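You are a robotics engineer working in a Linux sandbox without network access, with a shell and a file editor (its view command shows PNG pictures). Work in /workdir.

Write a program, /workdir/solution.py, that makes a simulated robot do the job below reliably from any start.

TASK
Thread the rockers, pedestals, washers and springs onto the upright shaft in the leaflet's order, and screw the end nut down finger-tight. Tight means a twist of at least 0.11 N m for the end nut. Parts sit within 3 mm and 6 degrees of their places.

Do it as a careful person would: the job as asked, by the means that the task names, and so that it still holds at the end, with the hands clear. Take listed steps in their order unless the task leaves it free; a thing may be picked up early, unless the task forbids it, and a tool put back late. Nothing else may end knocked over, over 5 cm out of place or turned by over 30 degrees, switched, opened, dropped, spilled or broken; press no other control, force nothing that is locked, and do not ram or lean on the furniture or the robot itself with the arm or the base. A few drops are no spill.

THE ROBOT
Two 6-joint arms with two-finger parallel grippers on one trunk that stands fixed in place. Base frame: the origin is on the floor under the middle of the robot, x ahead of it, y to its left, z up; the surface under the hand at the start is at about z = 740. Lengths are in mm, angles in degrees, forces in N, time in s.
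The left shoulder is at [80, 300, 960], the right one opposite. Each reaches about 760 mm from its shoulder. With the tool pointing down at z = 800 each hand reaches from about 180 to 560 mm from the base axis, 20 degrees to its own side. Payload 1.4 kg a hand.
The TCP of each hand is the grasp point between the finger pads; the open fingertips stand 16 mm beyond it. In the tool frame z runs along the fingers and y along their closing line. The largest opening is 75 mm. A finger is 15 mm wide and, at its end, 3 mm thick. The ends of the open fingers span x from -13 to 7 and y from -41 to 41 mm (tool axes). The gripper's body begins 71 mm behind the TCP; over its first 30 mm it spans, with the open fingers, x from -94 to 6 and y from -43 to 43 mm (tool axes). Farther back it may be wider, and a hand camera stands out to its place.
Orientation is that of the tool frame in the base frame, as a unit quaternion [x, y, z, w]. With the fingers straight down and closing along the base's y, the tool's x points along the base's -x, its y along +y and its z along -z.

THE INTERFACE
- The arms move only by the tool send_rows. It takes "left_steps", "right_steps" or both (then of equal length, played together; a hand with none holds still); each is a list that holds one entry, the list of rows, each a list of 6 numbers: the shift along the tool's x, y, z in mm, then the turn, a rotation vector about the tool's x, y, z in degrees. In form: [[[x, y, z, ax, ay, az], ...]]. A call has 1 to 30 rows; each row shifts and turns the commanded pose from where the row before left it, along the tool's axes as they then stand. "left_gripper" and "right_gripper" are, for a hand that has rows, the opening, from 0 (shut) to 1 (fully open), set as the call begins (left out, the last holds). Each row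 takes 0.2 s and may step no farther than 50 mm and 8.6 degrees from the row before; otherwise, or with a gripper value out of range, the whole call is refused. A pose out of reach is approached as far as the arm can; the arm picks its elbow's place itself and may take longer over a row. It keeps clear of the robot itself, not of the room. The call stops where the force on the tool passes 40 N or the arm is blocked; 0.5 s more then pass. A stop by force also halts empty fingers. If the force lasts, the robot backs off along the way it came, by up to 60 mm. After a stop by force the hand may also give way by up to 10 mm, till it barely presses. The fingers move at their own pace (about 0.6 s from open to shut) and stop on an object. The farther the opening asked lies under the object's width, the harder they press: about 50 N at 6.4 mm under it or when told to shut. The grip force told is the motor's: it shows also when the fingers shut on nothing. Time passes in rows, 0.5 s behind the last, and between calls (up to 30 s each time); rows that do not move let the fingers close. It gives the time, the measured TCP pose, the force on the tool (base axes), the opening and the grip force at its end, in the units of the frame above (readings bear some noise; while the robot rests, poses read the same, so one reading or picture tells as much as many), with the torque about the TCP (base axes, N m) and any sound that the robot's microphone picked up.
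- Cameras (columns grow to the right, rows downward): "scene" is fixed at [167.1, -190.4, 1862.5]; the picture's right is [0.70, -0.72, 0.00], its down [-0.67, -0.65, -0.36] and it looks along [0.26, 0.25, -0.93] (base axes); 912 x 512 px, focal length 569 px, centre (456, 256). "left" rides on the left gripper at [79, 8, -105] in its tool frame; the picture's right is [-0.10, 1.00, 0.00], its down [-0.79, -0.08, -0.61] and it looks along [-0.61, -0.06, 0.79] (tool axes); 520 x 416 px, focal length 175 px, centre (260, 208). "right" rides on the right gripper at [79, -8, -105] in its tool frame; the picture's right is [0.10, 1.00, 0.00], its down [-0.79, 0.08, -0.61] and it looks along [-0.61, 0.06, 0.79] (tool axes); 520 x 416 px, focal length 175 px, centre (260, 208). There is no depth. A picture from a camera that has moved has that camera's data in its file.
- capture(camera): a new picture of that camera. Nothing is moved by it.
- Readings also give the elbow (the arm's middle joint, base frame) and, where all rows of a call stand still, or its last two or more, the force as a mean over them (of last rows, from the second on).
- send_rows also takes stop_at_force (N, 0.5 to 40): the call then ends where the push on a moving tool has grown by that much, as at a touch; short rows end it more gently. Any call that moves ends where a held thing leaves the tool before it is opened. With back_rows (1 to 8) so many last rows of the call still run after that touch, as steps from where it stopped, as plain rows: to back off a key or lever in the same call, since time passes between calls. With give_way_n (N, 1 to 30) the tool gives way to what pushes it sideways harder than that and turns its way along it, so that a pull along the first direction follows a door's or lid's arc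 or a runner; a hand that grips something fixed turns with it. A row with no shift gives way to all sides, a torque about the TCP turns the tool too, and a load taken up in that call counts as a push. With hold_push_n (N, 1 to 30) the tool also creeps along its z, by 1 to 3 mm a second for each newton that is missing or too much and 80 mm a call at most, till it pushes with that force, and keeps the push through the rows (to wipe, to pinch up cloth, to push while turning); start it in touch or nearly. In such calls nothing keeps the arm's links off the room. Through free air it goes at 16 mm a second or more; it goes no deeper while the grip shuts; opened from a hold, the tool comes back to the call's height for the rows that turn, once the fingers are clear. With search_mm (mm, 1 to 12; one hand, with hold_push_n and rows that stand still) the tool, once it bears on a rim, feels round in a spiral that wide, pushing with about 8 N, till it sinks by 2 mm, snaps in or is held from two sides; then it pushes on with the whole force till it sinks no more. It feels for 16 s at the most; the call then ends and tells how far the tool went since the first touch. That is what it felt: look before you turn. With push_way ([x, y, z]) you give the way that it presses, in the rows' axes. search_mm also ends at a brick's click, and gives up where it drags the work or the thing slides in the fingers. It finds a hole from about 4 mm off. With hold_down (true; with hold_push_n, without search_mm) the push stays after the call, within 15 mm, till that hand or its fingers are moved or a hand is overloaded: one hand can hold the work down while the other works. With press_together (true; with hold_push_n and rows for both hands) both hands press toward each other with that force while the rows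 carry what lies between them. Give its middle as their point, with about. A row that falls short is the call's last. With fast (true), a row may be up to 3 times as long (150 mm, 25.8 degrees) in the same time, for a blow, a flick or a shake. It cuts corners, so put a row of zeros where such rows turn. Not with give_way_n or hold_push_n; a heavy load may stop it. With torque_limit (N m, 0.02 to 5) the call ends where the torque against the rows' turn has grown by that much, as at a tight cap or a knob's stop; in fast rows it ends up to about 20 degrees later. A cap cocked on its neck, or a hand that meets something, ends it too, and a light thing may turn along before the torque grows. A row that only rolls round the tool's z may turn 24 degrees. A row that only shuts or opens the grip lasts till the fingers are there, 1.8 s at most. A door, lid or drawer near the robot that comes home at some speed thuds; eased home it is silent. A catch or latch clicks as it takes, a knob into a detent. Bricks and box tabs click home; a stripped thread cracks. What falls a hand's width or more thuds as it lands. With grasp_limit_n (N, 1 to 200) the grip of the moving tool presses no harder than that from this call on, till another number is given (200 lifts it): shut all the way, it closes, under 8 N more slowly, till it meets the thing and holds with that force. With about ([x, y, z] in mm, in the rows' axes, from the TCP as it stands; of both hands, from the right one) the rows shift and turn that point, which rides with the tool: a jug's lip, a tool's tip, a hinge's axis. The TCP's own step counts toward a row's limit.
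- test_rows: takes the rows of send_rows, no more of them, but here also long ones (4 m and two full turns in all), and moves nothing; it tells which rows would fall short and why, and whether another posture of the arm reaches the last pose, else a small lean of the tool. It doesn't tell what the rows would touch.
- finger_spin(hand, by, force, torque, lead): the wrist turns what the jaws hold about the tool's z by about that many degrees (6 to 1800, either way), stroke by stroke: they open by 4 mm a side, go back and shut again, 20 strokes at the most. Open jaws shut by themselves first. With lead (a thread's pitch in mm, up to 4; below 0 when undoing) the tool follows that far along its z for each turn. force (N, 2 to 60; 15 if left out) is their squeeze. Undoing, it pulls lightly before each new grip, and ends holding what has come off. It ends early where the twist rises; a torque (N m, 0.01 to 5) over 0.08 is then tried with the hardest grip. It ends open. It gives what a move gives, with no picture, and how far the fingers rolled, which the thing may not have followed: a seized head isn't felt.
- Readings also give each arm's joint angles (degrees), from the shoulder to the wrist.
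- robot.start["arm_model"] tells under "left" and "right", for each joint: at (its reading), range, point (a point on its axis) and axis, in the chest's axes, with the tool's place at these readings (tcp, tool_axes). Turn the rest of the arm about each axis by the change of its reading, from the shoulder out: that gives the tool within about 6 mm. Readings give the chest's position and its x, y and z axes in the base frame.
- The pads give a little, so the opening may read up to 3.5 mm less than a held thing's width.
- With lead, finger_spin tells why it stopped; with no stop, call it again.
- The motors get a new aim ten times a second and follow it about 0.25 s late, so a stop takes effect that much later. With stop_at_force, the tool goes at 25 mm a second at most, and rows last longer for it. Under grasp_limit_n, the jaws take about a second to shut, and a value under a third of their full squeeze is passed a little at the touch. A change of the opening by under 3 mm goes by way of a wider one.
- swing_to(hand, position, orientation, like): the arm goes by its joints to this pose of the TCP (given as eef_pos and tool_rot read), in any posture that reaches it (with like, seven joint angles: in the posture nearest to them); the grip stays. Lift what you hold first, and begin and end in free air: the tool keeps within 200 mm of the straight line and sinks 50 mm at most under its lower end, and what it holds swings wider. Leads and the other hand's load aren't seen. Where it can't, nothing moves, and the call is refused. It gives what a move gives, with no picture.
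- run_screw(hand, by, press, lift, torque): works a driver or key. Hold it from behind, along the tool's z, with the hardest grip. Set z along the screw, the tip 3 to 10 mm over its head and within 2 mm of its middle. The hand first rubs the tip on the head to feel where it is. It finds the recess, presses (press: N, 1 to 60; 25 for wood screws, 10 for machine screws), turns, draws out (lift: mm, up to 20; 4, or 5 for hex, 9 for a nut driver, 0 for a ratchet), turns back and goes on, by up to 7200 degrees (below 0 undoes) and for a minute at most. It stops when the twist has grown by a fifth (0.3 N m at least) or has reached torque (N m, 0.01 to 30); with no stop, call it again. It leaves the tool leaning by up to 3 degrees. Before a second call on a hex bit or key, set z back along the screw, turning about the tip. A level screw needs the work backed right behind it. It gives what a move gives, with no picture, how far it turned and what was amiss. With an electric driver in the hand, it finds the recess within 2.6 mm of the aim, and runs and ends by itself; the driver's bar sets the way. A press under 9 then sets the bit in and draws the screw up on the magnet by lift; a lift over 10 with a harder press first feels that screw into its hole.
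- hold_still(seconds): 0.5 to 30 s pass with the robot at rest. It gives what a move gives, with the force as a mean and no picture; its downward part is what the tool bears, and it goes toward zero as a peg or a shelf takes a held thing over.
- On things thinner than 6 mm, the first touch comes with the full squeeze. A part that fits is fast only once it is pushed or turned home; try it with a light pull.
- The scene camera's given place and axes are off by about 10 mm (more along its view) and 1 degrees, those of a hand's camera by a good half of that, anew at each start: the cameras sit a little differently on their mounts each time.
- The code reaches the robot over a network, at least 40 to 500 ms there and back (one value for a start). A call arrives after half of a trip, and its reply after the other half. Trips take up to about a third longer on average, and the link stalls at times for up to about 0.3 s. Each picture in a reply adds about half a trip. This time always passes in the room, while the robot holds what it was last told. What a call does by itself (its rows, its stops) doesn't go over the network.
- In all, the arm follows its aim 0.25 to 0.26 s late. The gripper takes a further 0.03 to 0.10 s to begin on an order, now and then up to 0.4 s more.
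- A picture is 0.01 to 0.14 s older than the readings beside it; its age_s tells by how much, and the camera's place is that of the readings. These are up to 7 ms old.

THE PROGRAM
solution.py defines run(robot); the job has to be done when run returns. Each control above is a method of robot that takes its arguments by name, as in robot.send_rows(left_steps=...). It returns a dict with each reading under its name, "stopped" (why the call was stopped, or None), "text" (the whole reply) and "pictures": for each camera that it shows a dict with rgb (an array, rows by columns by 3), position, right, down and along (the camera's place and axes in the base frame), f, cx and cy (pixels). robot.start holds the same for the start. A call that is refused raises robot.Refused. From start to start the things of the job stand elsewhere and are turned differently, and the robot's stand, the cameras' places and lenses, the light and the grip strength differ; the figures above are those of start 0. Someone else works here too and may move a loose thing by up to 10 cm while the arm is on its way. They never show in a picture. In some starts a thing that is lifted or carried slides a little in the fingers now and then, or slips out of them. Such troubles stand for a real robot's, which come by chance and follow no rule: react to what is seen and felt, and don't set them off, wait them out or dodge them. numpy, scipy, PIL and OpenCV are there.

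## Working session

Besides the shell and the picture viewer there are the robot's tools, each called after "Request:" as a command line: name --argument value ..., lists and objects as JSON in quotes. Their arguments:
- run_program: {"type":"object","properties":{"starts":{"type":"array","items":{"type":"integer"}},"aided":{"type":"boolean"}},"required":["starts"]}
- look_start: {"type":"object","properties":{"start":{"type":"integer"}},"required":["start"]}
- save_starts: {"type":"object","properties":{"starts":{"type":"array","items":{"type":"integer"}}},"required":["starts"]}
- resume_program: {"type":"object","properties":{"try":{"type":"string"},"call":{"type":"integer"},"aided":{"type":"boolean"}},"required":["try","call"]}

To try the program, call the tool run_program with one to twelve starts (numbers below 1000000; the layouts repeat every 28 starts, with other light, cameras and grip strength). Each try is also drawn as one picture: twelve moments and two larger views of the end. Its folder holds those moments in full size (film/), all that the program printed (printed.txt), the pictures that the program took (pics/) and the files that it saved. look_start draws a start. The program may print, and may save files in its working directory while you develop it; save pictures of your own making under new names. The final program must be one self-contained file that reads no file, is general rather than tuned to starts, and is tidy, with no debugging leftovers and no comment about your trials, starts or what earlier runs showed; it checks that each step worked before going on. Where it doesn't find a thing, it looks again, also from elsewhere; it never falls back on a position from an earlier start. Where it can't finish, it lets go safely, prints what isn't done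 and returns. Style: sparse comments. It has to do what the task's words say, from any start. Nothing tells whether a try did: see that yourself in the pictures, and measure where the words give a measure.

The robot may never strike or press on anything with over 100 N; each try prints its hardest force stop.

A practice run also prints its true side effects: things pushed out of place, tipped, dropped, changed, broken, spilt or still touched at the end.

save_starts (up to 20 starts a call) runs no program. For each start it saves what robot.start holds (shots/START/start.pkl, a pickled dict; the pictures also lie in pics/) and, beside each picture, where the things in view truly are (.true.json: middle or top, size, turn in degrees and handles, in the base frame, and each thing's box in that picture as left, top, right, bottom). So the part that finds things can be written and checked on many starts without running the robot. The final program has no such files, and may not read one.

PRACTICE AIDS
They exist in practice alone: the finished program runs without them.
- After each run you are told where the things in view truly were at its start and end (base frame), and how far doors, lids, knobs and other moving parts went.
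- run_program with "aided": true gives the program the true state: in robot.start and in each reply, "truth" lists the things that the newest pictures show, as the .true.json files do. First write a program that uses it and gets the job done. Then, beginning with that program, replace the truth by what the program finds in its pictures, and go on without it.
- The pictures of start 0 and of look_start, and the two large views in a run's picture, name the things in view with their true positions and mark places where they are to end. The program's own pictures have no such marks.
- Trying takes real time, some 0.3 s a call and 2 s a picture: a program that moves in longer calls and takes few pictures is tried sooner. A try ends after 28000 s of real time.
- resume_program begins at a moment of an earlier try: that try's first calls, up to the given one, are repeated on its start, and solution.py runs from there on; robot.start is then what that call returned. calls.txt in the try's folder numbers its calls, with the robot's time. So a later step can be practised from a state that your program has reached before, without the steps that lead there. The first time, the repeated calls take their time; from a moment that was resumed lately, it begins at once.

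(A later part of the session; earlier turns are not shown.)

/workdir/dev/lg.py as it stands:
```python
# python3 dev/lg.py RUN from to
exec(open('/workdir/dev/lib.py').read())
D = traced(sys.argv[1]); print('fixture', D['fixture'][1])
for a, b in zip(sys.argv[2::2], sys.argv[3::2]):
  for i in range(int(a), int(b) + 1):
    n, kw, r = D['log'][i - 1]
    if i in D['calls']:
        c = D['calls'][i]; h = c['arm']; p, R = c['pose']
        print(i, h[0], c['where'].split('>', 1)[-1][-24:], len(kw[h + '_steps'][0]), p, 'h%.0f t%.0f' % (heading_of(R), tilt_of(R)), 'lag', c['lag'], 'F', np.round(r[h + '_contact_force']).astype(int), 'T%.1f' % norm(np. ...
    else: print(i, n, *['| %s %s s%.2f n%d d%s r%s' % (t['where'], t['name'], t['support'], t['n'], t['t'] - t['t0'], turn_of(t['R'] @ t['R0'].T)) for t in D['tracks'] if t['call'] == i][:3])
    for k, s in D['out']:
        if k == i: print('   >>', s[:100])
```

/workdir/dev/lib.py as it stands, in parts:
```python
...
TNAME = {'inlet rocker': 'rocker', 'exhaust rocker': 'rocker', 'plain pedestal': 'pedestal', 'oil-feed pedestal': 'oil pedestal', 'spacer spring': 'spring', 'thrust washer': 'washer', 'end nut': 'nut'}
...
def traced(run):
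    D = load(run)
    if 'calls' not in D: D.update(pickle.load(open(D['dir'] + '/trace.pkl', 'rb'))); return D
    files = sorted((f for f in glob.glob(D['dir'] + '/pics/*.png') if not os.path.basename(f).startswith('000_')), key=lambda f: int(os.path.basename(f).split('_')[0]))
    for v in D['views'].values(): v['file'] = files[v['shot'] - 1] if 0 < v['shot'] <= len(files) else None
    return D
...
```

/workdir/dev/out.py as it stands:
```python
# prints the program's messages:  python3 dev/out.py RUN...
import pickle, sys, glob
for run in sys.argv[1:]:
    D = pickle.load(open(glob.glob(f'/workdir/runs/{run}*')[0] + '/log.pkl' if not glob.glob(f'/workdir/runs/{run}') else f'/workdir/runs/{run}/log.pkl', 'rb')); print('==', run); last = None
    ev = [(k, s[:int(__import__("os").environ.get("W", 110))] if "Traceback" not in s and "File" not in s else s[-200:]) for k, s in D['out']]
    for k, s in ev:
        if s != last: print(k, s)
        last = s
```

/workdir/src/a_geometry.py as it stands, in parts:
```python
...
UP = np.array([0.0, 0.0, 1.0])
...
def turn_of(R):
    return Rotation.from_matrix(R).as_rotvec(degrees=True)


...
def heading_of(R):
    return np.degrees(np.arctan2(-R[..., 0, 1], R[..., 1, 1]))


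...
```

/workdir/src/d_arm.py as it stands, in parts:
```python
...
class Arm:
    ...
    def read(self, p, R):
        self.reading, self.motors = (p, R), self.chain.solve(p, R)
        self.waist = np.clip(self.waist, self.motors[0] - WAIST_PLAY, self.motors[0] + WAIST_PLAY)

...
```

```bash
cd /workdir && export OMP_NUM_THREADS=1; python3 dev/lg.py 018_start15 283 292 | cut -c1-210; cat > /tmp/n.py <<'E'
exec(open('/workdir/dev/lib.py').read())
D=traced('018_start15'); last=None
for i,(n,kw,r) in enumerate(D['log'],1):
    T=[(x['name'][:6],x['centre'],x['tilt']) for x in r.get('truth') or [] if x['name'] in TNAME and abs(x['centre'][0]-470)<30 and abs(x['centre'][1]-55)<30 and i>190]
    if T and str(T)!=last: print(i,T); last=str(T)
for i in (221,290,356,424):
    v=D['views'][i]; print(i,v['tool'][0],v['joints'],[ (t[2]) for t in v['things'] if t[0]=='fixture'])
E
python3 /tmp/n.py | tail -22;  python3 dev/lg.py 018_start1 26 83 | grep -v capture | awk '{print $1,$2,$3}' | tr '\n' ';'
```

```text
fixture [471.1  55.4 740. ]
283 r fit>thread>set_nut>go 5 [ 476.2   75.1 1034.5] h80 t53 lag [-0.6 -2.2  6.6] F [13  6  5] T0.1 w 18.1 
   >>   hop [4, 0] 1016.4 [ 6.4 20.8  0. ]
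284 r ad>set_nut>feel>touch>go 1 [ 476.8   77.  1036.7] h80 t53 lag [-0.7 -1.2  4.5] F [-2 -1 -2] T0.1 w 18.1 
285 r ad>set_nut>feel>touch>go 2 [ 472.2   67.3 1032.4] h80 t52 lag [-0.2 -3.3  8.8] F [5 3 1] T0.1 w 18.1 
   >>   feel 6.7 3.8 z1014.2
286 r ad>set_nut>feel>touch>go 2 [ 469.7   71.8 1034. ] h80 t53 lag [-1.7 -1.6  7.1] F [2 1 1] T0.0 w 18.1 
287 r ad>set_nut>feel>touch>go 2 [ 479.    72.5 1039.4] h80 t53 lag [ 1.  -2.8  1.9] F [-10  -4  -5] T0.1 w 18.1 
   >>   feel 7.2 2.0 z1021.3
   >> trouble: the nut doesn't go onto the tip
288 r fit>recover>go 5 [ 477.2   71.6 1078.3] h80 t53 lag [-0.5 -0.2  2.8] F [1 0 1] T0.1 w 18.1 
289 r d>come_over>travel>sweep 4 [ 459.2   -1.9 1054.9] h80 t52 lag [ 1.1 -1.7 15.2] F [ 2  1 -1] T0.0 w 18.1 
290 capture | learn fixture s0.63 n220 d[ 8.2 -0.3  0.2] r[ 0.  -0.6  0.1] | <genexpr> nut s0.84 n67 d[-0.2  0.1 -0.2] r[-0.4  0.2  0.3] | <genexpr> nut s0.84 n65 d[-0.3  1.  -0.3] r[-1.2  0.8 -0.4]
   >>   seen [ 0.  -4.6]
291 r fit>thread>come_over>go 4 [ 477.2   48.9 1056.4] h80 t53 lag [-1.3 -1.3  3.9] F [4 1 2] T0.1 w 18.1 
292 r read>come_over>settle>go 1 [ 476.1   48.5 1052.4] h80 t53 lag [-2.  -1.2  7.9] F [11  5  4] T0.1 w 18.1 
191 [('thrust', [470.0, 55.0, 795.0], 0), ('spacer', [471.0, 55.0, 809.0], 0), ('inlet ', [472.0, 50.0, 785.0], 0)]
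455 [('thrust', [470.0, 55.0, 795.0], 0), ('spacer', [470.0, 54.0, 808.0], 0), ('inlet ', [473.0, 50.0, 785.0], 0)]
221 [ 462.2   -5.1 1067.6] [ 26.3  29.7  57.3  57.4  50.4 -40.2] [array([470.9,  55.3, 740. ])]
290 [ 458.9   -2.6 1051.6] [ 26.7  30.1  59.8  56.1  50.4 -39.3] [array([470.9,  55.3, 740. ])]
356 [ 457.3   -3.3 1053.2] [ 26.5  29.1  61.4  54.8  50.1 -38.8] [array([471. ,  55.4, 740. ])]
424 [ 457.5   -3.3 1053.6] [ 26.5  28.2  63.1  52.8  50.1 -38.1] [array([471.1,  55.4, 740. ])]
fixture [471.1 55.4;26 r travel>park>sweep;27 l travel>sweep;29 l travel>sweep;31 l travel>sweep;33 l travel>sweep;35 l travel>sweep;37 l travel>park>sweep;38 r travel>sweep;40 r travel>sweep;42 r travel>sweep;44 r travel>sweep;46 r travel>sweep;>> direct inlet;Traceback (most recent call last):
  File "/workdir/dev/lg.py", line 9, in <module>
    print(i, h[0], c['where'].split('>', 1)[-1][-24:], len(kw[h + '_steps'][0]), p, 'h%.0f t%.0f' % (heading_of(R), tilt_of(R)), 'lag', c['lag'], 'F', np.round(r[h + '_contact_force']).astype(int), 'T%.1f' % norm(np.array(r[h + '_wrist_torque'])), 'w', r[h + '_gripper_width'], (r['stopped'] or '')[:22])
                                                           ~~^^^^^^^^^^^^^^
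KeyError: 'right_steps'
```

```bash
cd /workdir && export OMP_NUM_THREADS=1; sed -i "s/print(i, h\[0\], c\['where'\].split('>', 1)\[-1\]\[-24:\], len(kw\[h + '_steps'\]\[0\])/print(i, h[0], c['where'].split('>', 1)[-1][-24:], len(kw.get(h + '_steps', [[]])[0])/" dev/lg.py; cat > /tmp/n.py <<'E'
exec(open('/workdir/dev/lib.py').read())
D=traced('018_start15')
for T in D['tracks']:
    if T['name']=='fixture' and T['where']=='learn' and T['call']>45 and T['support']>.3:
        i=T['call']; c=D['calls'].get(i-1); v=D['views'][i]
        print(i,v['arm'][0],v['where'][-22:],'h%.0f'%heading_of(v['tool'][1]),'tip',T['t']+288*T['R'][:,2]-T['t0']-288*UP,turn_of(T['R']@T['R0'].T),'%.2f'%T['support'],'lag',c['lag'],c['lagR'],'q',v['joints'].round())
E
python3 /tmp/n.py; python3 dev/lg.py 018_start1 2 83 | grep -v capture | awk '{print $1,$2,$3}' | tr '\n' ';' | cut -c1-1500; python3 dev/out.py 018_start1 | head -3;  python3 dev/out.py 018_start15 | tail -32 | cut -c1-100
```

```text
47 r calibrate h10 tip [-0.1 -3.7  0.5] [0.5 0.2 0.1] 0.88 lag [ 0.5  1.4 -0.3] [-0.1  0.1 -0.1] q [ 50.  26.  67.  46. 119.  28.]
60 l n>fit>thread>come_over h-85 tip [-0.3  3.4  1.5] [-0.3  0.1  0.2] 0.84 lag [ 0.7 -1.6  5.2] [-0.8 -0.6 -0.1] q [ 11.  27.  59.  74.  41. -64.]
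82 l _run>square>inspect h-90 tip [ 0.1 -0.8  0.2] [ 0.  -0.1 -0.1] 0.84 lag [-0.1  0.5  6.1] [-0.4 -0.7  0. ] q [  8.  35.  95.  36.  30. -74.]
91 l _run>square>inspect h-90 tip [ 0.1 -0.5 -0.1] [ 0.  -0.1  0. ] 0.84 lag [1.6 0.  6. ] [-0.4 -0.7  0.1] q [  8.  36.  96.  36.  29. -75.]
94 r n>fit>fetch>pick>hover h75 tip [ 0.1 -0.8 -2.3] [-0.1  0.1  0. ] 0.76 lag [ 1.3  1.2 -0.7] [ 0.3 -0.3  0.2] q [-17.  34. 100.  50.  38. -93.]
100 r n>fit>thread>come_over h80 tip [ 0.3 -1.9  0.7] [0.6 0.3 1.1] 0.76 lag [-0.   0.9  4.8] [ 0.2 -0.5  0.1] q [ 26.  29.  61.  55.  50. -41.]
139 r n>fit>thread>come_over h80 tip [ 0.5 -4.3 -0.7] [ 0.5  0.2 -0.1] 0.74 lag [-1.  -1.4  4.2] [ 0.2 -0.3 -0. ] q [ 27.  30.  59.  56.  51. -41.]
158 r _run>square>inspect h80 tip [ 0.8 -0.7  1.3] [ 0.3  0.1 -0.2] 0.85 lag [ 2.1 -0.4  6.2] [ 0.2 -0.8  0.2] q [ 24.  31. 105.   1.  44. -36.]
161 l n>fit>fetch>pick>hover h-33 tip [-0.3 -1.7  0.2] [-0.1  0.1  0. ] 0.72 lag [-0.5 -1.6 -0.3] [ 0.2 -0.4 -0.3] q [20. 42. 92. -2. 80. -8.]
167 l n>fit>thread>come_over h-80 tip [0.3 3.1 0.9] [-0.5 -0.1  0.2] 0.85 lag [-1.9  0.2  6.3] [-0.6 -0.8 -0.5] q [ 14.  24.  62.  69.  47. -56.]
189 l _run>square>inspect h-80 tip [-0.2  0.1  0.3] [ 0.  -0.1 -0.1] 0.83 lag [-0.4  1.4  5.1] [-0.1 -0.5 -0. ] q [  9.  24. 109.  16.  33. -54.]
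215 r n>fit>fetch>pick>hover h60 tip [ 1.4 -2.5 -3.3] [-0.  -0.  -0.3] 0.82 lag [-0.5 -0.2  2.7] [ 0.2 -0.2  0.2] q [-28.   9. 140.  29.  38. -86.]
221 r n>fit>thread>come_over h80 tip [ 0.9 -2.3  0.7] [ 0.2  0.3 -0.2] 0.77 lag [-0.3  0.5  2.4] [-0.1  0.   0.2] q [ 26.  30.  57.  57.  50. -40.]
290 r n>fit>thread>come_over h79 tip [ 5.1 -0.5  0.2] [ 0.  -0.6  0.1] 0.63 lag [ 1.1 -1.7 15.2] [ 0.8 -1.8  0.4] q [ 27.  30.  60.  56.  50. -39.]
356 r n>fit>thread>come_over h79 tip [6.1 0.1 0.6] [-0.1 -0.6  0.9] 0.67 lag [ 2.7 -1.1 13.2] [ 0.5 -1.7  0.4] q [ 27.  29.  61.  55.  50. -39.]
424 r n>fit>thread>come_over h79 tip [ 4.1 -0.8  0.4] [-0.1 -0.6 -0. ] 0.68 lag [ 2.7 -1.2 13. ] [ 0.5 -1.4  0.5] q [ 26.  28.  63.  53.  50. -38.]
fixture [471.1 55.4;3 l sweep;5 l sweep;7 l sweep;9 r sweep;11 r sweep;13 r sweep;15 r sweep;17 l travel>sweep;19 l travel>sweep;21 l travel>park>sweep;22 r travel>sweep;24 r travel>sweep;26 r travel>park>sweep;27 l travel>sweep;29 l travel>sweep;31 l travel>sweep;33 l travel>sweep;35 l travel>sweep;37 l travel>park>sweep;38 r travel>sweep;40 r travel>sweep;42 r travel>sweep;44 r travel>sweep;46 r travel>sweep;>> direct inlet;48 r travel>park>sweep>anchor;49 r travel>park>sweep>anchor;50 r >hover>travel>park>sweep;51 l over>travel>sweep>anchor;52 l over>travel>sweep>anchor;53 l >pick>hover>travel>sweep;55 l fit>fetch>pick>lower>go;56 l fit>fetch>pick>lower>go;57 l fetch>pick>close_on>grip;58 l fit>fetch>pick>go;59 l d>come_over>travel>sweep;>> seen [0.;61 l fit>thread>come_over>go;62 l read>come_over>settle>go;63 l read>come_over>settle>go;64 l >thread>pass_shoulder>go;>> low 1008.0;65 l s_shoulder>feel>touch>go;66 l s_shoulder>feel>touch>go;>> feel 1.6;67 l s_shoulder>feel>touch>go;68 l s_shoulder>feel>touch>go;>> feel 5.3;69 l >pass_shoulder>centre>go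;70 l houlder>centre>settle>go;71 l houlder>centre>settle>go;72 l houlder>centre>settle>go;73 l >thread>pass_shoulder>go;>> press 988.2;74 l read>slide_down>pivot>go;75 l ad>slide_down>pivot>grip;76 l read>slide_down>pivot>go;>> pivot 60.5;77 l fit>thread>slide_down>go;78 l fit>thread>slide_down>go;>> seat 2.3;79 l it>thread>release>let_go;80 l read>release>let_go>grip;81 l read>release>withdraw>go;>> inlet rocker;83 l square>g
== 018_start1
83 direct inlet rocker [313.3  44.8 740. ] right 180 52.0 -4
94   seen [ 0.  -0.1]
534   stroke 9.0 [0.1, 0.1, 0.1] 1018.8 [-4.5  3.  -1.1]
539   stroke 9.0 [0.0, 0.0, 0.0] 1018.5 [-4.3  3.3 -0.6]
542   nut s0.37 1018.2 [   0.9   -0.  1018. ] [-0.5 -3.3  0.7]
547   stroke 9.0 [0.0, 0.0, 0.0] 1018.2 [-1.5  2.7 -3.2]
553   stroke 9.0 [0.0, 0.0, 0.0] 1018.0 [-2.7  2.7 -0.9]
558   stroke 9.0 [0.0, 0.0, 0.0] 1017.8 [-3.5  3.3 -0.8]
563   stroke 9.0 [0.1, 0.1, 0.1] 1017.5 [-2.6  3.1 -0.9]
568   stroke 9.0 [0.1, 0.1, 0.1] 1017.2 [-2.6  2.5 -2. ]
571   nut s0.41 1017.0 [  -0.1   -0.1 1016.6] [-0.5 -3.7  0.9]
574   stroke 9.0 [0.1, 0.1, 0.1] 1016.6 [-3.2  3.1 -0.9]
579   stroke 9.0 [0.0, 0.0, 0.0] 1016.4 [-2.5  2.7 -0.6]
584   stroke 9.0 [0.3, 0.3, 0.3] 1016.1 [-3.9  3.6  0.1]
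589   stroke 9.0 [0.8, 0.8, 0.8] 1015.9 [-3.2  2.5 -1.6]
594   stroke 9.0 [0.0, 0.0, 0.0] 1015.6 [-2.7  2.  -0.4]
597   nut s0.44 1015.4 [   0.5    0.3 1015. ] [-0.6 -3.4  0.9]
600   stroke 9.0 [0.2, 0.2, 0.2] 1015.0 [-2.9  3.1 -0.8]
605   stroke 9.0 [0.0, 0.0, 0.0] 1014.8 [-3.3  2.7 -0.2]
610   stroke 9.0 [0.0, 0.0, 0.0] 1014.5 [-3.2  2.6  0. ]
615   stroke 9.0 [0.5, 0.5, 0.5] 1014.3 [-2.9  2.2 -0.3]
620   stroke 9.0 [0.0, 0.0, 0.0] 1014.0 [-3.7  2.4  0.2]
623   nut s0.38 1013.8 [   0.7   -0.7 1015.3] [-0.7 -3.1 -0.7]
628   stroke 9.0 [0.0, 0.0, 0.0, 0.0, 0.0] 1013.8 [-3.6  2.6 -0.1]
635   stroke 9.0 [0.9, 0.9, 0.9, 0.9, 0.9] 1013.5 [-3.   2.6  0.2]
642   stroke 9.0 [0.0, 0.0, 0.0, 0.0, 0.0] 1013.3 [-3.7  2.1 -0.7]
649   stroke 9.0 [0.6, 0.5, 0.6, 0.6, 0.6] 1013.0 [-3.5  2.6 -0.5]
656   stroke 9.0 [0.1, 0.1, 0.1, 0.1, 0.1] 1012.8 [-3.3  1.7  0.1]
659   nut s0.48 1012.5 [   0.8   -0.9 1012.1] [-1. -3.  0.]
664   stroke 9.0 [0.1, 0.1, 0.1, 0.1, 0.1] 1012.1 [-4.2  3.1 -1.5]
669   t=984.8 [] stopped in row 2 (right hand): the held thing left the tool; the commanded pose is 
669 e Trouble(f"the {self.name} arm stopped: {stopped}")
<run_path>.Trouble: the right arm stopped: stopped in row 2 (right hand): the held thing left the to
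```

```bash
cd /workdir; wc -l src/*.py; cat src/h_job.py
```

```text
  159 src/a_geometry.py
  140 src/b_shapes.py
  253 src/c_view.py
  194 src/d_arm.py
  164 src/e_bench.py
  274 src/f_survey.py
  204 src/g_plan.py
  445 src/h_job.py
    4 src/z_run.py
 1837 total


# ---------------------------------------------------------------- handling parts

FIRM, SNUG, LIGHT = 50.0, 25.0, 11.0
FREE = np.inf


def holding(load, R, t):
    """The tool's pose that gives the held part this pose."""
    axes = R @ load.R.T
    return t - axes @ load.t, axes


def backed(p, R, back, up):
    return p - back * forward(heading_of(R)) + up * UP, R


def spin_of(thing, leeway):
    return leeway if thing.shape.period else 0.0


class Handler:
    """Takes parts from the table, carries them and puts them down."""

    def __init__(self, robot):
        self.bench = Bench(robot)
        self.survey, self.planner = Survey(self.bench), Planner(self.bench)
        self.plan = self.load = None

    @property
    def arm(self):
        return self.plan.arm

    @property
    def carried(self):
        """Where the held part is, by the arm's readings."""
        p, R = self.arm.pose
        return p + R @ self.load.t

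    def hover(self, thing, height, least):
        """Comes over a part and corrects its place by a picture."""
        bench, arm = self.bench, self.arm
        bench.travel(arm, *backed(*self.plan.pose(thing), 0, height), self.plan.grasp.opening)
        view = arm.look()
        self.survey.learn(view)
        leeway = 1.5 if thing.t[2] > TABLE else 3.5
        seen = view.track(thing.name, thing.R, thing.t, [leeway, leeway, 1, 0.6, 0.6, spin_of(thing, 4)],
                          bench.screens(view, thing))
        bench.forget(thing)
        if seen.support < least:
            self.survey.seek(thing)
            raise Trouble(f"the {thing.kind} is not where it was")
        # One low picture tells the distance less well than all the earlier ones.
        ray = unit((seen.t - view.eye) * [1, 1, 0])
        spot = seen.t - ray * np.clip((seen.t - thing.t) @ ray, -5, 5) * (1 if thing.sightings else 0.5)
        bench.things.append(Thing(thing.name, yawed(yaw_of(seen.R)), np.r_[spot[:2], thing.t[2]], kind=thing.kind))
        return bench.things[-1]

    def pick(self, thing, least):
        part = self.hover(thing, HOVER, least)
        p, R = self.plan.pose(part)
        self.arm.lower(p, R)
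        self.arm.settle(p, R, (1.3, 1.3, 1.5))
        held = self.close_on(part)
        self.bench.forget(part)
        self.arm.go((p + 12 * UP, R), (p + HOVER * UP, R))
        if not held:
            self.survey.seek(part)
            raise Trouble(f"the fingers didn't close on the {thing.kind}")
        self.check_grip()

    def close_on(self, part):
        """Grips a part, and works out how it then sits in the hand."""
        arm, grasp = self.arm, self.plan.grasp
        if not -3.6 < arm.grip(0, FIRM) - grasp.width < 2:
            arm.grip(grasp.opening)
            return False
        p, R = arm.pose
        squared = part.shape.period and part.name != "rocker"
        turn = yawed(heading_of(R) - grasp.heading) if squared else part.R
        centre = part.t + part.R @ [*grasp.centre, 0]
        across = forward(heading_of(R) + 90)
        centre -= across * ((centre - p) @ across)
        self.load = Thing(part.name, R.T @ turn, R.T @ (centre - turn @ [*grasp.centre, 0] - p), kind=part.kind)
        return True

    @property
    def empty(self):
        return self.arm.width < self.plan.grasp.width - 7

    def check_grip(self):
        if self.empty:
            raise Trouble(f"the {self.load.kind} has left the fingers")

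    def check_load(self, view):
        """Measures how the part sits in the fingers, and whether it has slid."""
        self.check_grip()
        load, (p, R) = self.load, view.tool
        firm, slid = (view.track(load.name, R @ load.R, p + R @ load.t, spread, axes=yawed(heading_of(R)))
                      for spread in ([0.3, 0.8, 0.7, 0.3, 0.5, spin_of(load, 2.5)], [1.5, 1, 3.5, 1, 5, spin_of(load, 3.5)]))
        seen = slid if slid.support > firm.support + 0.12 else firm
        if seen.support > 0.45:
            load.R, load.t = R.T @ seen.R, R.T @ (seen.t - p)

    def put_down(self, spot, yaw):
        arm, load = self.arm, self.load
        self.bench.travel(arm, *backed(*holding(load, yawed(yaw), spot), 0, HOVER), load=load)
        self.check_load(arm.look())
        p, R = holding(load, yawed(yaw), spot)
        arm.lower(p, R)
        arm.settle(p, R, (FREE, FREE, 1.5), 2)
        self.check_grip()
        self.bench.things.append(replace(load, R=yawed(yaw_of(arm.pose[1] @ load.R)), t=np.r_[self.carried[:2], TABLE]))
        self.load = None
        arm.let_go(self.plan.grasp.opening)
        p, R = arm.pose
        arm.go((p + 25 * UP, R), (p + HOVER * UP, R))

    def drag(self, thing, least):
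        plan, arm = self.plan, self.arm
        part = self.hover(thing, 45, least)
        p, R = plan.pose(part)
        p = p + (0.11 * plan.tilt - 14 * np.sin(np.radians(plan.tilt)) + 6) * forward(heading_of(R))
        arm.lower(p + 14 * UP, R, 8)
        arm.settle(p + 14 * UP, R, (1, 1, 2))
        self.bench.forget(part)
        arm.go((p, R), step=5)
        arm.go((p + plan.goal, R), step=10)
        moved = replace(part, t=part.t + (arm.pose[0] - p) * [1, 1, 0])
        arm.go((p + plan.goal + 25 * UP, R), (p + plan.goal + HOVER * UP, R))
        self.survey.seek(moved)

    def fetch(self, kind, attempt):
        """One move toward having a part of this kind in the hand, held so that it goes onto the shaft."""
        planner = self.planner
        parts = [thing for thing in self.bench.things if thing.kind == kind]
        if not parts:
            self.survey.seek(Thing(kind.replace("plain ", "") if "rocker" not in kind else "rocker", UPRIGHT,
                                   self.bench.on_axis(TABLE), kind=kind))
            raise Trouble(f"no {kind} is to be seen")
        least = 0.42 if attempt < 3 else 0.25
        for choose in (planner.direct, planner.restage, planner.drag):
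            plans = [(plan, part) for part in parts if (plan := choose(part))]
            plan, part = max(plans, key=lambda pair: pair[0].score, default=(None, None))
            if plan is None or (choose == planner.direct and attempt == 0 and kind != "washer" and plan.score < -18):
                continue
            print(choose.__name__, kind, part.t, plan.arm.name, plan.grasp.heading, plan.tilt, "%.0f" % plan.score)
            self.plan = plan
            if choose == planner.drag:
                self.drag(part, least)
            else:
                self.pick(part, least)
                if choose == planner.restage:
                    self.put_down(*plan.goal)
            return
        raise Trouble(f"the {kind} can't be reached")


# ---------------------------------------------------------------- the job

PITCH = 1.5


class Job(Handler):
    """Threads the parts onto the shaft and screws the nut down."""

    def __init__(self, robot):
        super().__init__(robot)
        self.shift = np.zeros(3)

    def on_shaft(self, z, yaw, aside=0.0):
        """The tool's pose with the held part on the shaft's line, as far as the hand has seen or felt that line."""
        return holding(self.load, yawed(yaw), self.bench.on_axis(z) + self.shift + aside)

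    def ways(self, yaw):
        """Ahead of the hand and to its left."""
        return yawed(yaw + self.plan.grasp.heading).T[:2]

    def sight_tip(self, view, load=None):
        """How far the shaft's tip shows from where it should."""
        fixture = self.bench.fixture
        seen = view.track("fixture", fixture.R, fixture.t, [3, 3, 2, 0.3, 0.3, 0.5], self.bench.screens(view, fixture, load))
        return (seen.t + (TIP - TABLE) * seen.R[:, 2] - self.bench.on_axis(TIP)) * (seen.support > 0.4)

    def touch(self, z, yaw, aside):
        """Pushes the held part sideways; returns how far from the shaft's line it gets."""
        self.arm.go(self.on_shaft(z, yaw, aside), step=7)
        self.check_grip()
        return (self.carried - self.bench.on_axis(z) - self.shift) @ unit(aside)

    def feel(self, z, yaw, reach):
        """Touches the shaft with the bore from four sides and aims at the middle; returns the play."""
        plays = []
        for way in self.ways(yaw):
            one, other = (self.touch(z, yaw, side * reach * way) for side in (1, -1))
            plays.append(one + other)
            print("  feel %.1f %.1f z%.1f" % (one, other, self.carried[2]))
            if plays[-1] < 1.15 * reach:
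                self.shift = self.shift + way * (one - other) / 2
        return max(plays)

    def centre(self, z, yaw):
        self.arm.go(self.on_shaft(z, yaw), step=6)
        self.arm.settle(*self.on_shaft(z, yaw), (0.8, 0.8, FREE))

    def come_over(self, yaw):
        """Carries the part to just over the tip."""
        arm, self.shift = self.arm, np.zeros(3)
        self.bench.travel(arm, *backed(*self.on_shaft(OVER_TIP + 6, yaw), 55, 0), load=self.load)
        view, across = arm.look(), self.ways(yaw)[1]
        self.survey.learn(view, self.load)
        self.check_load(view)
        self.shift = across * (self.sight_tip(view, self.load) @ across)
        print("  seen", self.ways(yaw) @ self.shift)
        arm.go(self.on_shaft(OVER_TIP + 6, yaw), self.on_shaft(TIP + 14, yaw), step=20)
        arm.settle(*self.on_shaft(TIP + 14, yaw), (1.2, 1.2, FREE), 2)
        self.check_grip()

    def pass_shoulder(self, yaw):
        """Lowers the bore around the thin tip, centres it by touch and takes it past the shoulder."""
        arm, z = self.arm, SHOULDER + 6
        passed = max(SHOULDER - 5.5, self.bench.top + 3)
        for _ in range(4):
            arm.go(self.on_shaft(z, yaw), step=6)
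            print("  low %.1f" % self.carried[2])
            play = self.feel(z, yaw, 13)
            if play < 15:
                self.centre(z, yaw)
                arm.go(self.on_shaft(SHOULDER - 14, yaw), step=5)
                self.check_grip()
                print("  press %.1f" % self.carried[2], self.ways(yaw) @ self.shift, self.shift)
                if self.carried[2] < passed:
                    return
                arm.go(self.on_shaft(z + 8, yaw), step=8)
        raise Trouble(f"the {self.load.kind} doesn't go onto the shaft")

    def pivot(self, yaw):
        """Leans the hand back about the pads, with the part on the shaft, so that its body clears the shaft."""
        arm, load, plan = self.arm, self.load, self.plan
        steep = plan.grasp.clearing_tilt(self.bench.top, plan.tilt)
        if steep > plan.tilt:
            arm.go(self.on_shaft(PIVOT_HEIGHT, yaw), step=10)
            arm.grip(0, LIGHT)
            p, R = self.on_shaft(PIVOT_HEIGHT, yaw)
            pads, turn = R.T @ (self.bench.on_axis(PIVOT_HEIGHT + 0.6 * load.shape.height) + self.shift - p), steep - tilt_of(R)
            for _ in range(5):
                swing = about(np.array([0.0, 1.0, 0.0]), turn / 5)
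                load.R, load.t = swing @ load.R, pads + swing @ (load.t - pads)
                path = [self.on_shaft(PIVOT_HEIGHT, yaw)] if _ == 0 else path + [self.on_shaft(PIVOT_HEIGHT, yaw)]
            arm.go(*path)
            arm.settle(*path[-1], (FREE, FREE, FREE), 2)
            self.plan = replace(plan, tilt=steep)
            print("  pivot %.1f %.1f" % (steep, tilt_of(arm.pose[1])))

    def slide_down(self, first, last):
        """Brings the part down the shaft onto the stack, and turns it to its place on the way."""
        arm, top, low = self.arm, self.bench.top, self.planner.turning_height
        end = top + (5 if self.load.name == "washer" else 0.5)
        self.pivot(first)
        if top < SHOULDER - 10:
            way = [self.on_shaft(z, first) for z in np.arange(self.carried[2] - 10, low, -12)]
            arm.go(*way, *(self.on_shaft(low, yaw) for yaw in np.linspace(first, last, int(abs(last - first) / 5) + 2)))
            arm.trim(*self.on_shaft(low, last), (0, 0, 1))
            arm.go(self.on_shaft(end, last), step=5)
            arm.settle(*self.on_shaft(end, last), (FREE, FREE, 3), 2)
        print("  seat %.1f" % (self.carried[2] - top))

    def release(self, z, yaw):
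        part, self.load = replace(self.load, R=yawed(yaw), t=self.bench.on_axis(z)), None
        self.bench.stack.append(part)
        self.arm.let_go(self.plan.grasp.opening + 8)
        self.withdraw()
        return part

    def withdraw(self):
        p, R = self.arm.pose
        self.arm.go((p + 12 * UP, R), (p + 26 * UP, R), backed(p, R, 55, 40), backed(p, R, 60, 80), step=20)

    def thread(self):
        """Takes the held part over the tip and leaves it on the stack."""
        plan = self.plan
        first, last = self.planner.shaft_yaws(plan.arm, self.load.name, plan.grasp, plan.tilt)[1]
        self.come_over(first)
        if self.load.name == "nut":
            self.set_nut(first)
            return self.release(TIP - 6, first)
        self.pass_shoulder(first)
        try:
            self.slide_down(first, last)
        except Trouble as trouble:
            print("trouble: seat", trouble)
        return self.release(self.bench.top, last)

    def inspect(self, part, yaws=(0,)):
        """Looks at a part on the shaft."""
        view = self.arm.look()
        self.survey.learn(view)
        screens = self.bench.screens(view, part)
        return max((view.track(part.name, yawed(yaw) @ part.R, part.t, [1, 1, 1.5, 0.5, 0.5, spin_of(part, 2.5)], screens)
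                    for yaw in yaws), key=lambda seen: seen.support)

    def square(self, part):
        """Turns the top part until it points as the leaflet shows."""
        target = self.planner.target_yaw
        for attempt in range(4):
            seen = self.inspect(part, np.arange(-32, 33, 8) if part.shape.period else (0,))
            error = wrap(yaw_of(seen.R) - target)
            print(part.kind, "s%.2f" % seen.support, seen.t - part.t, "%.1f" % error)
            if not part.shape.period or seen.support < 0.35 or abs(error) < 2.8 or attempt == 3:
                return
            arm, part.R, self.shift = self.arm, yawed(yaw_of(seen.R)), np.zeros(3)
            across = self.ways(target)[1]
            self.shift = across * ((seen.t - part.t) @ across)
            p, R = self.plan.pose(replace(part, t=part.t + self.shift))
            arm.go(backed(p, R, 55, 40), (p + 26 * UP, R), step=20)
            arm.lower(p, R)
            arm.settle(p, R, (1.3, 1.3, 1.5))
            if self.close_on(replace(part, t=part.t + self.shift)):
                self.bench.stack.remove(part)
                end = self.on_shaft(part.t[2] + 1, target)
                arm.go(end, step=5)
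                arm.settle(*end, (FREE, FREE, FREE), 2)
                part = self.release(part.t[2], target)
            else:
                self.withdraw()

    def set_nut(self, yaw):
        """Finds the tip by touching it with the nut's flange, and lowers the nut over it."""
        arm, ahead = self.arm, self.ways(yaw)[0]
        arm.go(self.on_shaft(TIP + 14, yaw, -32 * ahead), self.on_shaft(TIP - 11, yaw, -32 * ahead), step=12)
        arm.settle(*self.on_shaft(TIP - 11, yaw, -32 * ahead), (1, 1, 2))
        gap = self.touch(TIP - 11, yaw, -10 * ahead)
        print("  flange %.1f z%.1f" % (gap, self.carried[2]))
        arm.go(self.on_shaft(TIP - 11, yaw, -30 * ahead), self.on_shaft(TIP + 16, yaw, -30 * ahead), step=12)
        if abs(gap - 18.9) < 5.5:
            self.shift = self.shift + (18.9 - gap) * ahead
        for hop in ([0, 0], [-2, 0], [2, 0], [0, 1.8], [0, -1.8], [-4, 0], [4, 0]):
            aside = hop @ self.ways(yaw)
            arm.go(self.on_shaft(TIP + 14, yaw, aside), self.on_shaft(TIP + 6, yaw, aside), step=10)
            arm.settle(*self.on_shaft(TIP + 6, yaw, aside), (0.6, 0.6, FREE))
            arm.go(self.on_shaft(TIP - 14, yaw, aside), step=4)
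            print("  hop", hop, "%.1f" % self.carried[2], self.shift)
            if self.feel(TIP - 14, yaw, 7) < 4.5:
                return self.centre(TIP - 12, yaw)
        raise Trouble("the nut doesn't go onto the tip")

    def nut_height(self, z, heading):
        """The nut's underside by a picture, measured against the shaft."""
        view = self.arm.look()
        nut = Thing("nut", view.tool[1].T @ yawed(heading), view.tool[1].T @ (self.bench.on_axis(z) - view.tool[0]))
        offset = self.sight_tip(view, nut)
        seen = view.track("nut", yawed(heading), self.bench.on_axis(z) + offset, [1, 1, 2.5, 0.5, 0.5, 5])
        print("  nut s%.2f" % seen.support, "%.1f" % z, seen.t - offset - self.bench.on_axis(0), offset)
        return seen.t[2] - offset[2] if seen.support > 0.4 else None

    def screw(self, nut):
        bench, arm = self.bench, self.arm
        grasp, tilt = Grasp((0, 0), 0, 19, 5.6), 56
        middles = arm.side * np.arange(-70.0, 11, 5)
        rating = np.min([self.planner.at_shaft(arm, grasp, middles + turn, TIP - 6, tilt) for turn in (-32, 32)], 0)
        start, z = middles[rating.argmax()] + 30, nut.t[2]

        def pose(heading, down=0.0):
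            return grasp.pose(bench.on_axis(z - down) + self.shift, heading, tilt)

        def arc(a, b, down=0.0):
            return [pose(heading, down) for heading in np.linspace(a, b, int(abs(a - b) / 8) + 2)[1:]]

        def stroke(heading, force, parts, down=0.0):
            """Turns the nut on; returns the heading at which it forces the jaws apart, if it does."""
            shut, turns = arm.grip(0, force), np.linspace(heading, start - 60, parts + 1)
            widths = [shut]
            for a, b in zip(turns, turns[1:]):
                arm.go(*arc(a, b, down))
                widths.append(arm.width)
                if arm.width > 20:
                    break
            print("  stroke", force, widths, "%.1f" % z, self.arm.miss(*pose(b))[:3])
            arm.grip(36)
            arm.go(*arc(b, start))
            return max(widths[1:]) > 20

        heading = start - (start - yaw_of(nut.R)) % 60
        bench.travel(arm, *backed(*pose(heading), 50, 26), 36)
        arm.go(backed(*pose(heading), 0, 26))
        arm.lower(*pose(heading))
        for count in range(60):
            arm.settle(*pose(heading), (2, 2, 1.5), 2)
            if count % 5 == 0:
                z = max(self.nut_height(z, heading) or z, SHOULDER)
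                arm.settle(*pose(heading), (2, 2, 1.5), 2)
            stuck = stroke(heading, 9.0, 2 if z > SHOULDER + 2 else 4, 4 * (count < 6))
            z, heading = max(z - PITCH / 6, SHOULDER), start
            if stuck and z < SHOULDER + 2.5:
                break
        for _ in range(4):
            arm.settle(*pose(start), (2, 2, 1.5), 2)
            if stroke(start, SNUG, 5):
                break
        self.nut_height(z, start)
        arm.grip(45, 200)
        self.withdraw()

    def recover(self):
        """Gets the hand clear after trouble, and finds a part that has left it."""
        if self.plan is None:
            return
        bench, arm, load = self.bench, self.arm, self.load
        p, R = arm.pose
        near = norm((p - bench.fixture.t)[:2]) < 45
        if load is not None and self.empty:
            self.load = None
            arm.grip(self.plan.grasp.opening)
            self.withdraw()
            self.survey.seek(replace(load, t=np.r_[p[:2], TABLE]))
        elif load is not None and near and self.carried[2] < OVER_TIP:
            arm.go((p + (OVER_TIP + 8 - self.carried[2]) * UP, R), step=8)
        elif p[2] < TABLE + 60:
            arm.go((p + HOVER * UP, R))

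    def fit(self, kind):
        """Gets one part onto the stack."""
        for attempt in range(10):
            try:
                if self.load is None:
                    self.fetch(kind, attempt)
                if self.load is not None:
                    return self.thread()
            except Trouble as trouble:
                print("trouble:", str(trouble)[:120])
                self.recover()
        raise Trouble(f"the {kind} is not on the shaft")

    def run(self):
        self.survey.run()
        print("missing", self.survey.missing())
        for kind in ORDER:
            part = self.fit(kind)
            if kind == "nut":
                self.screw(part)
            else:
                self.square(part)
        for arm in self.bench.arms:
            self.bench.park(arm)
```

```bash
cd /workdir; cat src/d_arm.py src/z_run.py; cat build.sh; cat dev/exp2.py
```

```text
# ---------------------------------------------------------------- arms

FINGER = np.array([[4, 2, 12.5, 2.5], [-4, 2, 12.5, 2.5], [4, 3, 4, 4], [-8, 3, 4, 4], [4, 5, -8, 6], [-15, 5, -8, 6],
                   [2, 8, -24, 9], [-23, 8, -24, 9], [-2, 12, -46, 14], [-34, 12, -46, 14]], float)
BODY = np.array([[-80, 29, -85, 15], [-80, -29, -85, 15], [-80, 0, -85, 15], [-8, 29, -85, 15], [-8, -29, -85, 15],
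                 [-44, 0, -112, 48], [-44, 0, -150, 42], [35, 0, -125, 20], [72, 10, -118, 24], [72, -10, -118, 24]], float)
FULL_OPENING = 75.0
WAIST_PLAY = 0.13
SAG = np.array([0, 0.35, 0.1, 1.0, 1.0, 0]) / 300
MOST_BIAS = np.array([9, 9, 18, 4, 4, 4])


def axes_of(picture):
    return Rotation.from_matrix(np.c_[picture["right"], picture["down"], picture["along"]]).as_matrix()


class Arm:
    """One arm. Poses are true ones: the readings are corrected by the errors that the survey finds."""

    def __init__(self, robot, name):
        start = robot.start
        self.robot, self.name, self.side = robot, name, 1 if name == "left" else -1
        self.chain = Chain(start["arm_model"][name], np.array(start["chest position"]))
        self.error = np.zeros(16)
        self.offsets, self.base, self.camera_shift, self.camera_turn, self.softness = np.split(self.error, [6, 9, 12, 15])
        self.waist = self.chain.at[0]
        self.take(start)
        p, R = self.aim = self.reading
        picture = start["pictures"][name]
        self.eye, self.lens = R.T @ (picture["position"] - p), R.T @ axes_of(picture)
        self.bias, self.astray = np.zeros(6), False

    def take(self, reply):
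        self.width = reply[self.name + "_gripper_width"]
        self.read(np.array(reply[self.name + "_eef_pos"]), Rotation.from_quat(reply[self.name + "_tool_rot"]).as_matrix())

    def read(self, p, R):
        self.reading, self.motors = (p, R), self.chain.solve(p, R)
        self.waist = np.clip(self.waist, self.motors[0] - WAIST_PLAY, self.motors[0] + WAIST_PLAY)

    def sag(self, q):
        """How far the hand's weight usually bends each joint, beyond what it does at the start."""
        def levers(q):
            p, R, points, axes = self.chain.frames(q)
            return (np.cross(UP, (p + R @ [-30, 0, -110])[..., None, :] - points) * axes).sum(-1)
        return SAG * (levers(q) - levers(self.chain.at))

    def drift(self, q):
        return self.offsets + (1 + self.softness) * self.sag(q)

    @property
    def joints(self):
        return np.r_[self.waist, self.motors[1:]] + self.drift(self.motors)

    @property
    def pose(self):
        return self.place(self.joints)

    def place(self, q):
        p, R = self.chain.pose(q)
        return p + self.base, R

    def solve(self, p, R):
        return self.chain.solve(p - self.base, R)

    def margin(self, q):
        return np.minimum(self.chain.margin(q), self.chain.margin(q - self.offsets))

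    def spheres(self, q, width):
        """Centres and radii of spheres that cover the fingers, the hand, the wrist and the forearm."""
        p, R, points, _ = self.chain.frames(q)
        fingers = np.concatenate([FINGER, FINGER * [1, -1, 1, 1]])
        spread = np.sign(fingers[:, 1:2]) * [0, 0.5, 0] * np.asarray(width, float)[..., None, None]
        elbow, bend, motor = (points[..., i, :] for i in (2, 3, 4))
        wrist = p + R @ self.chain.R.T @ (self.chain.wrist - self.chain.tcp)
        links = [wrist, 1.5 * motor - 0.5 * wrist] + [bend + share * (elbow - bend) for share in (0, 0.25, 0.5)]
        hand = [p[..., None, :] + local @ np.swapaxes(R, -1, -2) for local in (fingers[:, :3] + spread, BODY[:, :3])]
        return (np.concatenate(hand + [np.stack(links, -2)], -2) + self.base,
                np.r_[fingers[:, 3], BODY[:, 3], 40, 42, 52, 45, 45])

    def locate(self, view):
        """Sets the view's pose, and how that changes with this arm's errors."""
        p, R, points, axes = self.chain.frames(view.joints + self.drift(view.joints))
        eye = p + R @ (self.eye + self.camera_shift)
        view.eye = eye + self.base + view.slack[:3]
        view.R = rotation(view.slack[3:]) @ R @ rotation(self.camera_turn) @ self.lens
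        view.tool = p + self.base, R
        by_joint = np.c_[np.radians(np.cross(axes, eye - points)), axes].T
        view.motion = np.c_[by_joint, np.eye(6, 3), np.kron(np.eye(2), R), by_joint @ self.sag(view.joints)]

    def look(self, picture=None):
        picture = picture or self.robot.capture(camera=self.name)["pictures"][self.name]
        R = axes_of(picture) @ self.lens.T
        self.read(picture["position"] - R @ self.eye, R)
        view = View(picture, self, np.r_[self.waist, self.motors[1:]])
        self.locate(view)
        view.blind = view.mask(make_hand(self.width), *view.tool[::-1], 4 if self.error.any() else 8)
        return view

    def send(self, poses, step, opening=None, **options):
        """Plays rows through poses as the arm reads them; returns why it stopped, if it did."""
        rows = []
        for p, R in poses:
            p0, R0 = self.aim
            turn = turn_of(R0.T @ R)
            n = int(max(norm(p - p0) / step, norm(turn) / 8.4)) + 1
            rows += [np.r_[(R0 @ rotation(turn * k / n)).T @ (p - p0) / n, turn / n].tolist() for k in range(n)]
            self.aim = p, R
        if opening is not None:
            options[self.name + "_gripper"] = float(np.clip(opening / FULL_OPENING, 0, 1))
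        for first in range(0, len(rows), 30):
            reply = self.robot.send_rows(**{self.name + "_steps": [rows[first:first + 30]]}, **options)
            self.take(reply)
            if reply["stopped"] or "out of reach" in reply["text"]:
                short = norm(self.aim[0] - self.reading[0]) > 25
                self.aim, self.bias, self.astray = self.reading, np.zeros(6), True
                return reply["stopped"] or ("it fell short" if short else None)
        return None

    def anchor(self):
        """Makes the commanded pose known again, which a stop or a row out of reach leaves in doubt."""
        self.take(self.robot.hold_still(seconds=0.5))
        p, R = self.aim = self.reading
        self.astray = False
        with suppress(self.robot.Refused):
            self.take(self.robot.swing_to(hand=self.name, position=p.tolist(), like=np.insert(self.motors, 2, 0).tolist(),
                                          orientation=Rotation.from_matrix(R).as_quat().tolist()))

    def command(self, p, R):
        q = self.solve(p, R)
        p, R = self.chain.pose(q - self.drift(q))
        return p + self.bias[:3], rotation(self.bias[3:]) @ R

    def go(self, *poses, step=25.0, **options):
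        """Straight moves through true poses."""
        stopped = self.send([self.command(p, R) for p, R in poses], step, **options)
        if stopped:
            raise Trouble(f"the {self.name} arm stopped: {stopped}")

    def sweep(self, path, step=36.0, **options):
        """A move through joint angles, from free air."""
        if self.astray:
            self.anchor()
        dense = np.vstack([np.linspace(a, b, 40) for a, b in zip(path, path[1:])])
        dense -= self.drift(dense)
        p, R = self.chain.pose(dense)
        turns = norm(turn_of(np.swapaxes(R[:-1], 1, 2) @ R[1:]))
        rows = np.r_[0, np.cumsum(np.maximum(norm(np.diff(p, axis=0)) / step, turns / 7.5)) + 1e-6]
        marks = np.r_[np.linspace(0, rows[-1], int(rows[-1]) + 2)[1:-1], max(rows[-1] - 0.25, 0), rows[-1]]
        q = np.stack([np.interp(np.sort(marks), rows, column) for column in dense.T], -1)
        self.bias = np.zeros(6)
        stopped = self.send(zip(*self.chain.pose(q)), 49.0, **options)
        if stopped:
            raise Trouble(f"the {self.name} arm stopped: {stopped}")
        swings = dense[:, 0] - dense[-1, 0]
        for swing in swings[np.abs(swings) > 1][-1:]:
            self.waist = self.motors[0] + WAIST_PLAY * np.sign(swing)

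    def miss(self, p, R):
        here, axes = self.pose
        return np.r_[p - here, turn_of(R @ axes.T)]

    def trim(self, p, R, axes=(1, 1, 1)):
        """Leads the command by what the soft joints fall short of this pose."""
        gain = np.r_[0.85 * np.array(axes), 0.6, 0.6, 0.6]
        self.bias = np.clip(self.bias + gain * self.miss(p, R), -MOST_BIAS, MOST_BIAS)

    def settle(self, p, R, within, tries=3):
        """Creeps up to a pose; an axis with an infinite tolerance is left alone."""
        for _ in range(tries):
            miss = self.miss(p, R)
            if (np.abs(miss[:3]) < within).all() and norm(miss[3:]) < 1.2:
                break
            self.trim(p, R, np.isfinite(within))
            self.go((p, R), step=5)

    def lower(self, p, R, height=14.0):
        """Comes down to a pose, the last part slowly and with the joints' lag allowed for."""
        self.go((p + (height + 8) * UP, R), (p + height * UP, R), step=16)
        self.trim(p + height * UP, R)
        self.go((p, R), step=5)

    def grip(self, opening, force=None):
        options = {} if force is None else {"grasp_limit_n": force}
        self.send([self.aim], 1.0, opening, **options)
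        return self.width

    def let_go(self, opening):
        """Eases the joints first, so that the hand doesn't spring aside as it opens."""
        self.bias = np.zeros(6)
        self.send([self.reading], 8.0)
        self.grip(opening, 200)


def run(robot):
    Job(robot).run()
#!/bin/bash
# ./build.sh [dev [experiment.py]]
cd /workdir; cat src/*.py > solution.py
if [ -n "$2" ]; then cat "$2" >> solution.py; fi
if [ "$1" = dev ]; then cat dev/wrap.py >> solution.py; fi
python3 -m py_compile solution.py && wc -l solution.py


def _run(self):
    self.survey.run()
    for arm in self.bench.arms: arm.astray = True
    for kind in ("inlet rocker", "washer", "spring", "nut"):
        part = self.fit(kind)
        self.screw(part) if kind == "nut" else self.square(part)
Job.run = _run
```

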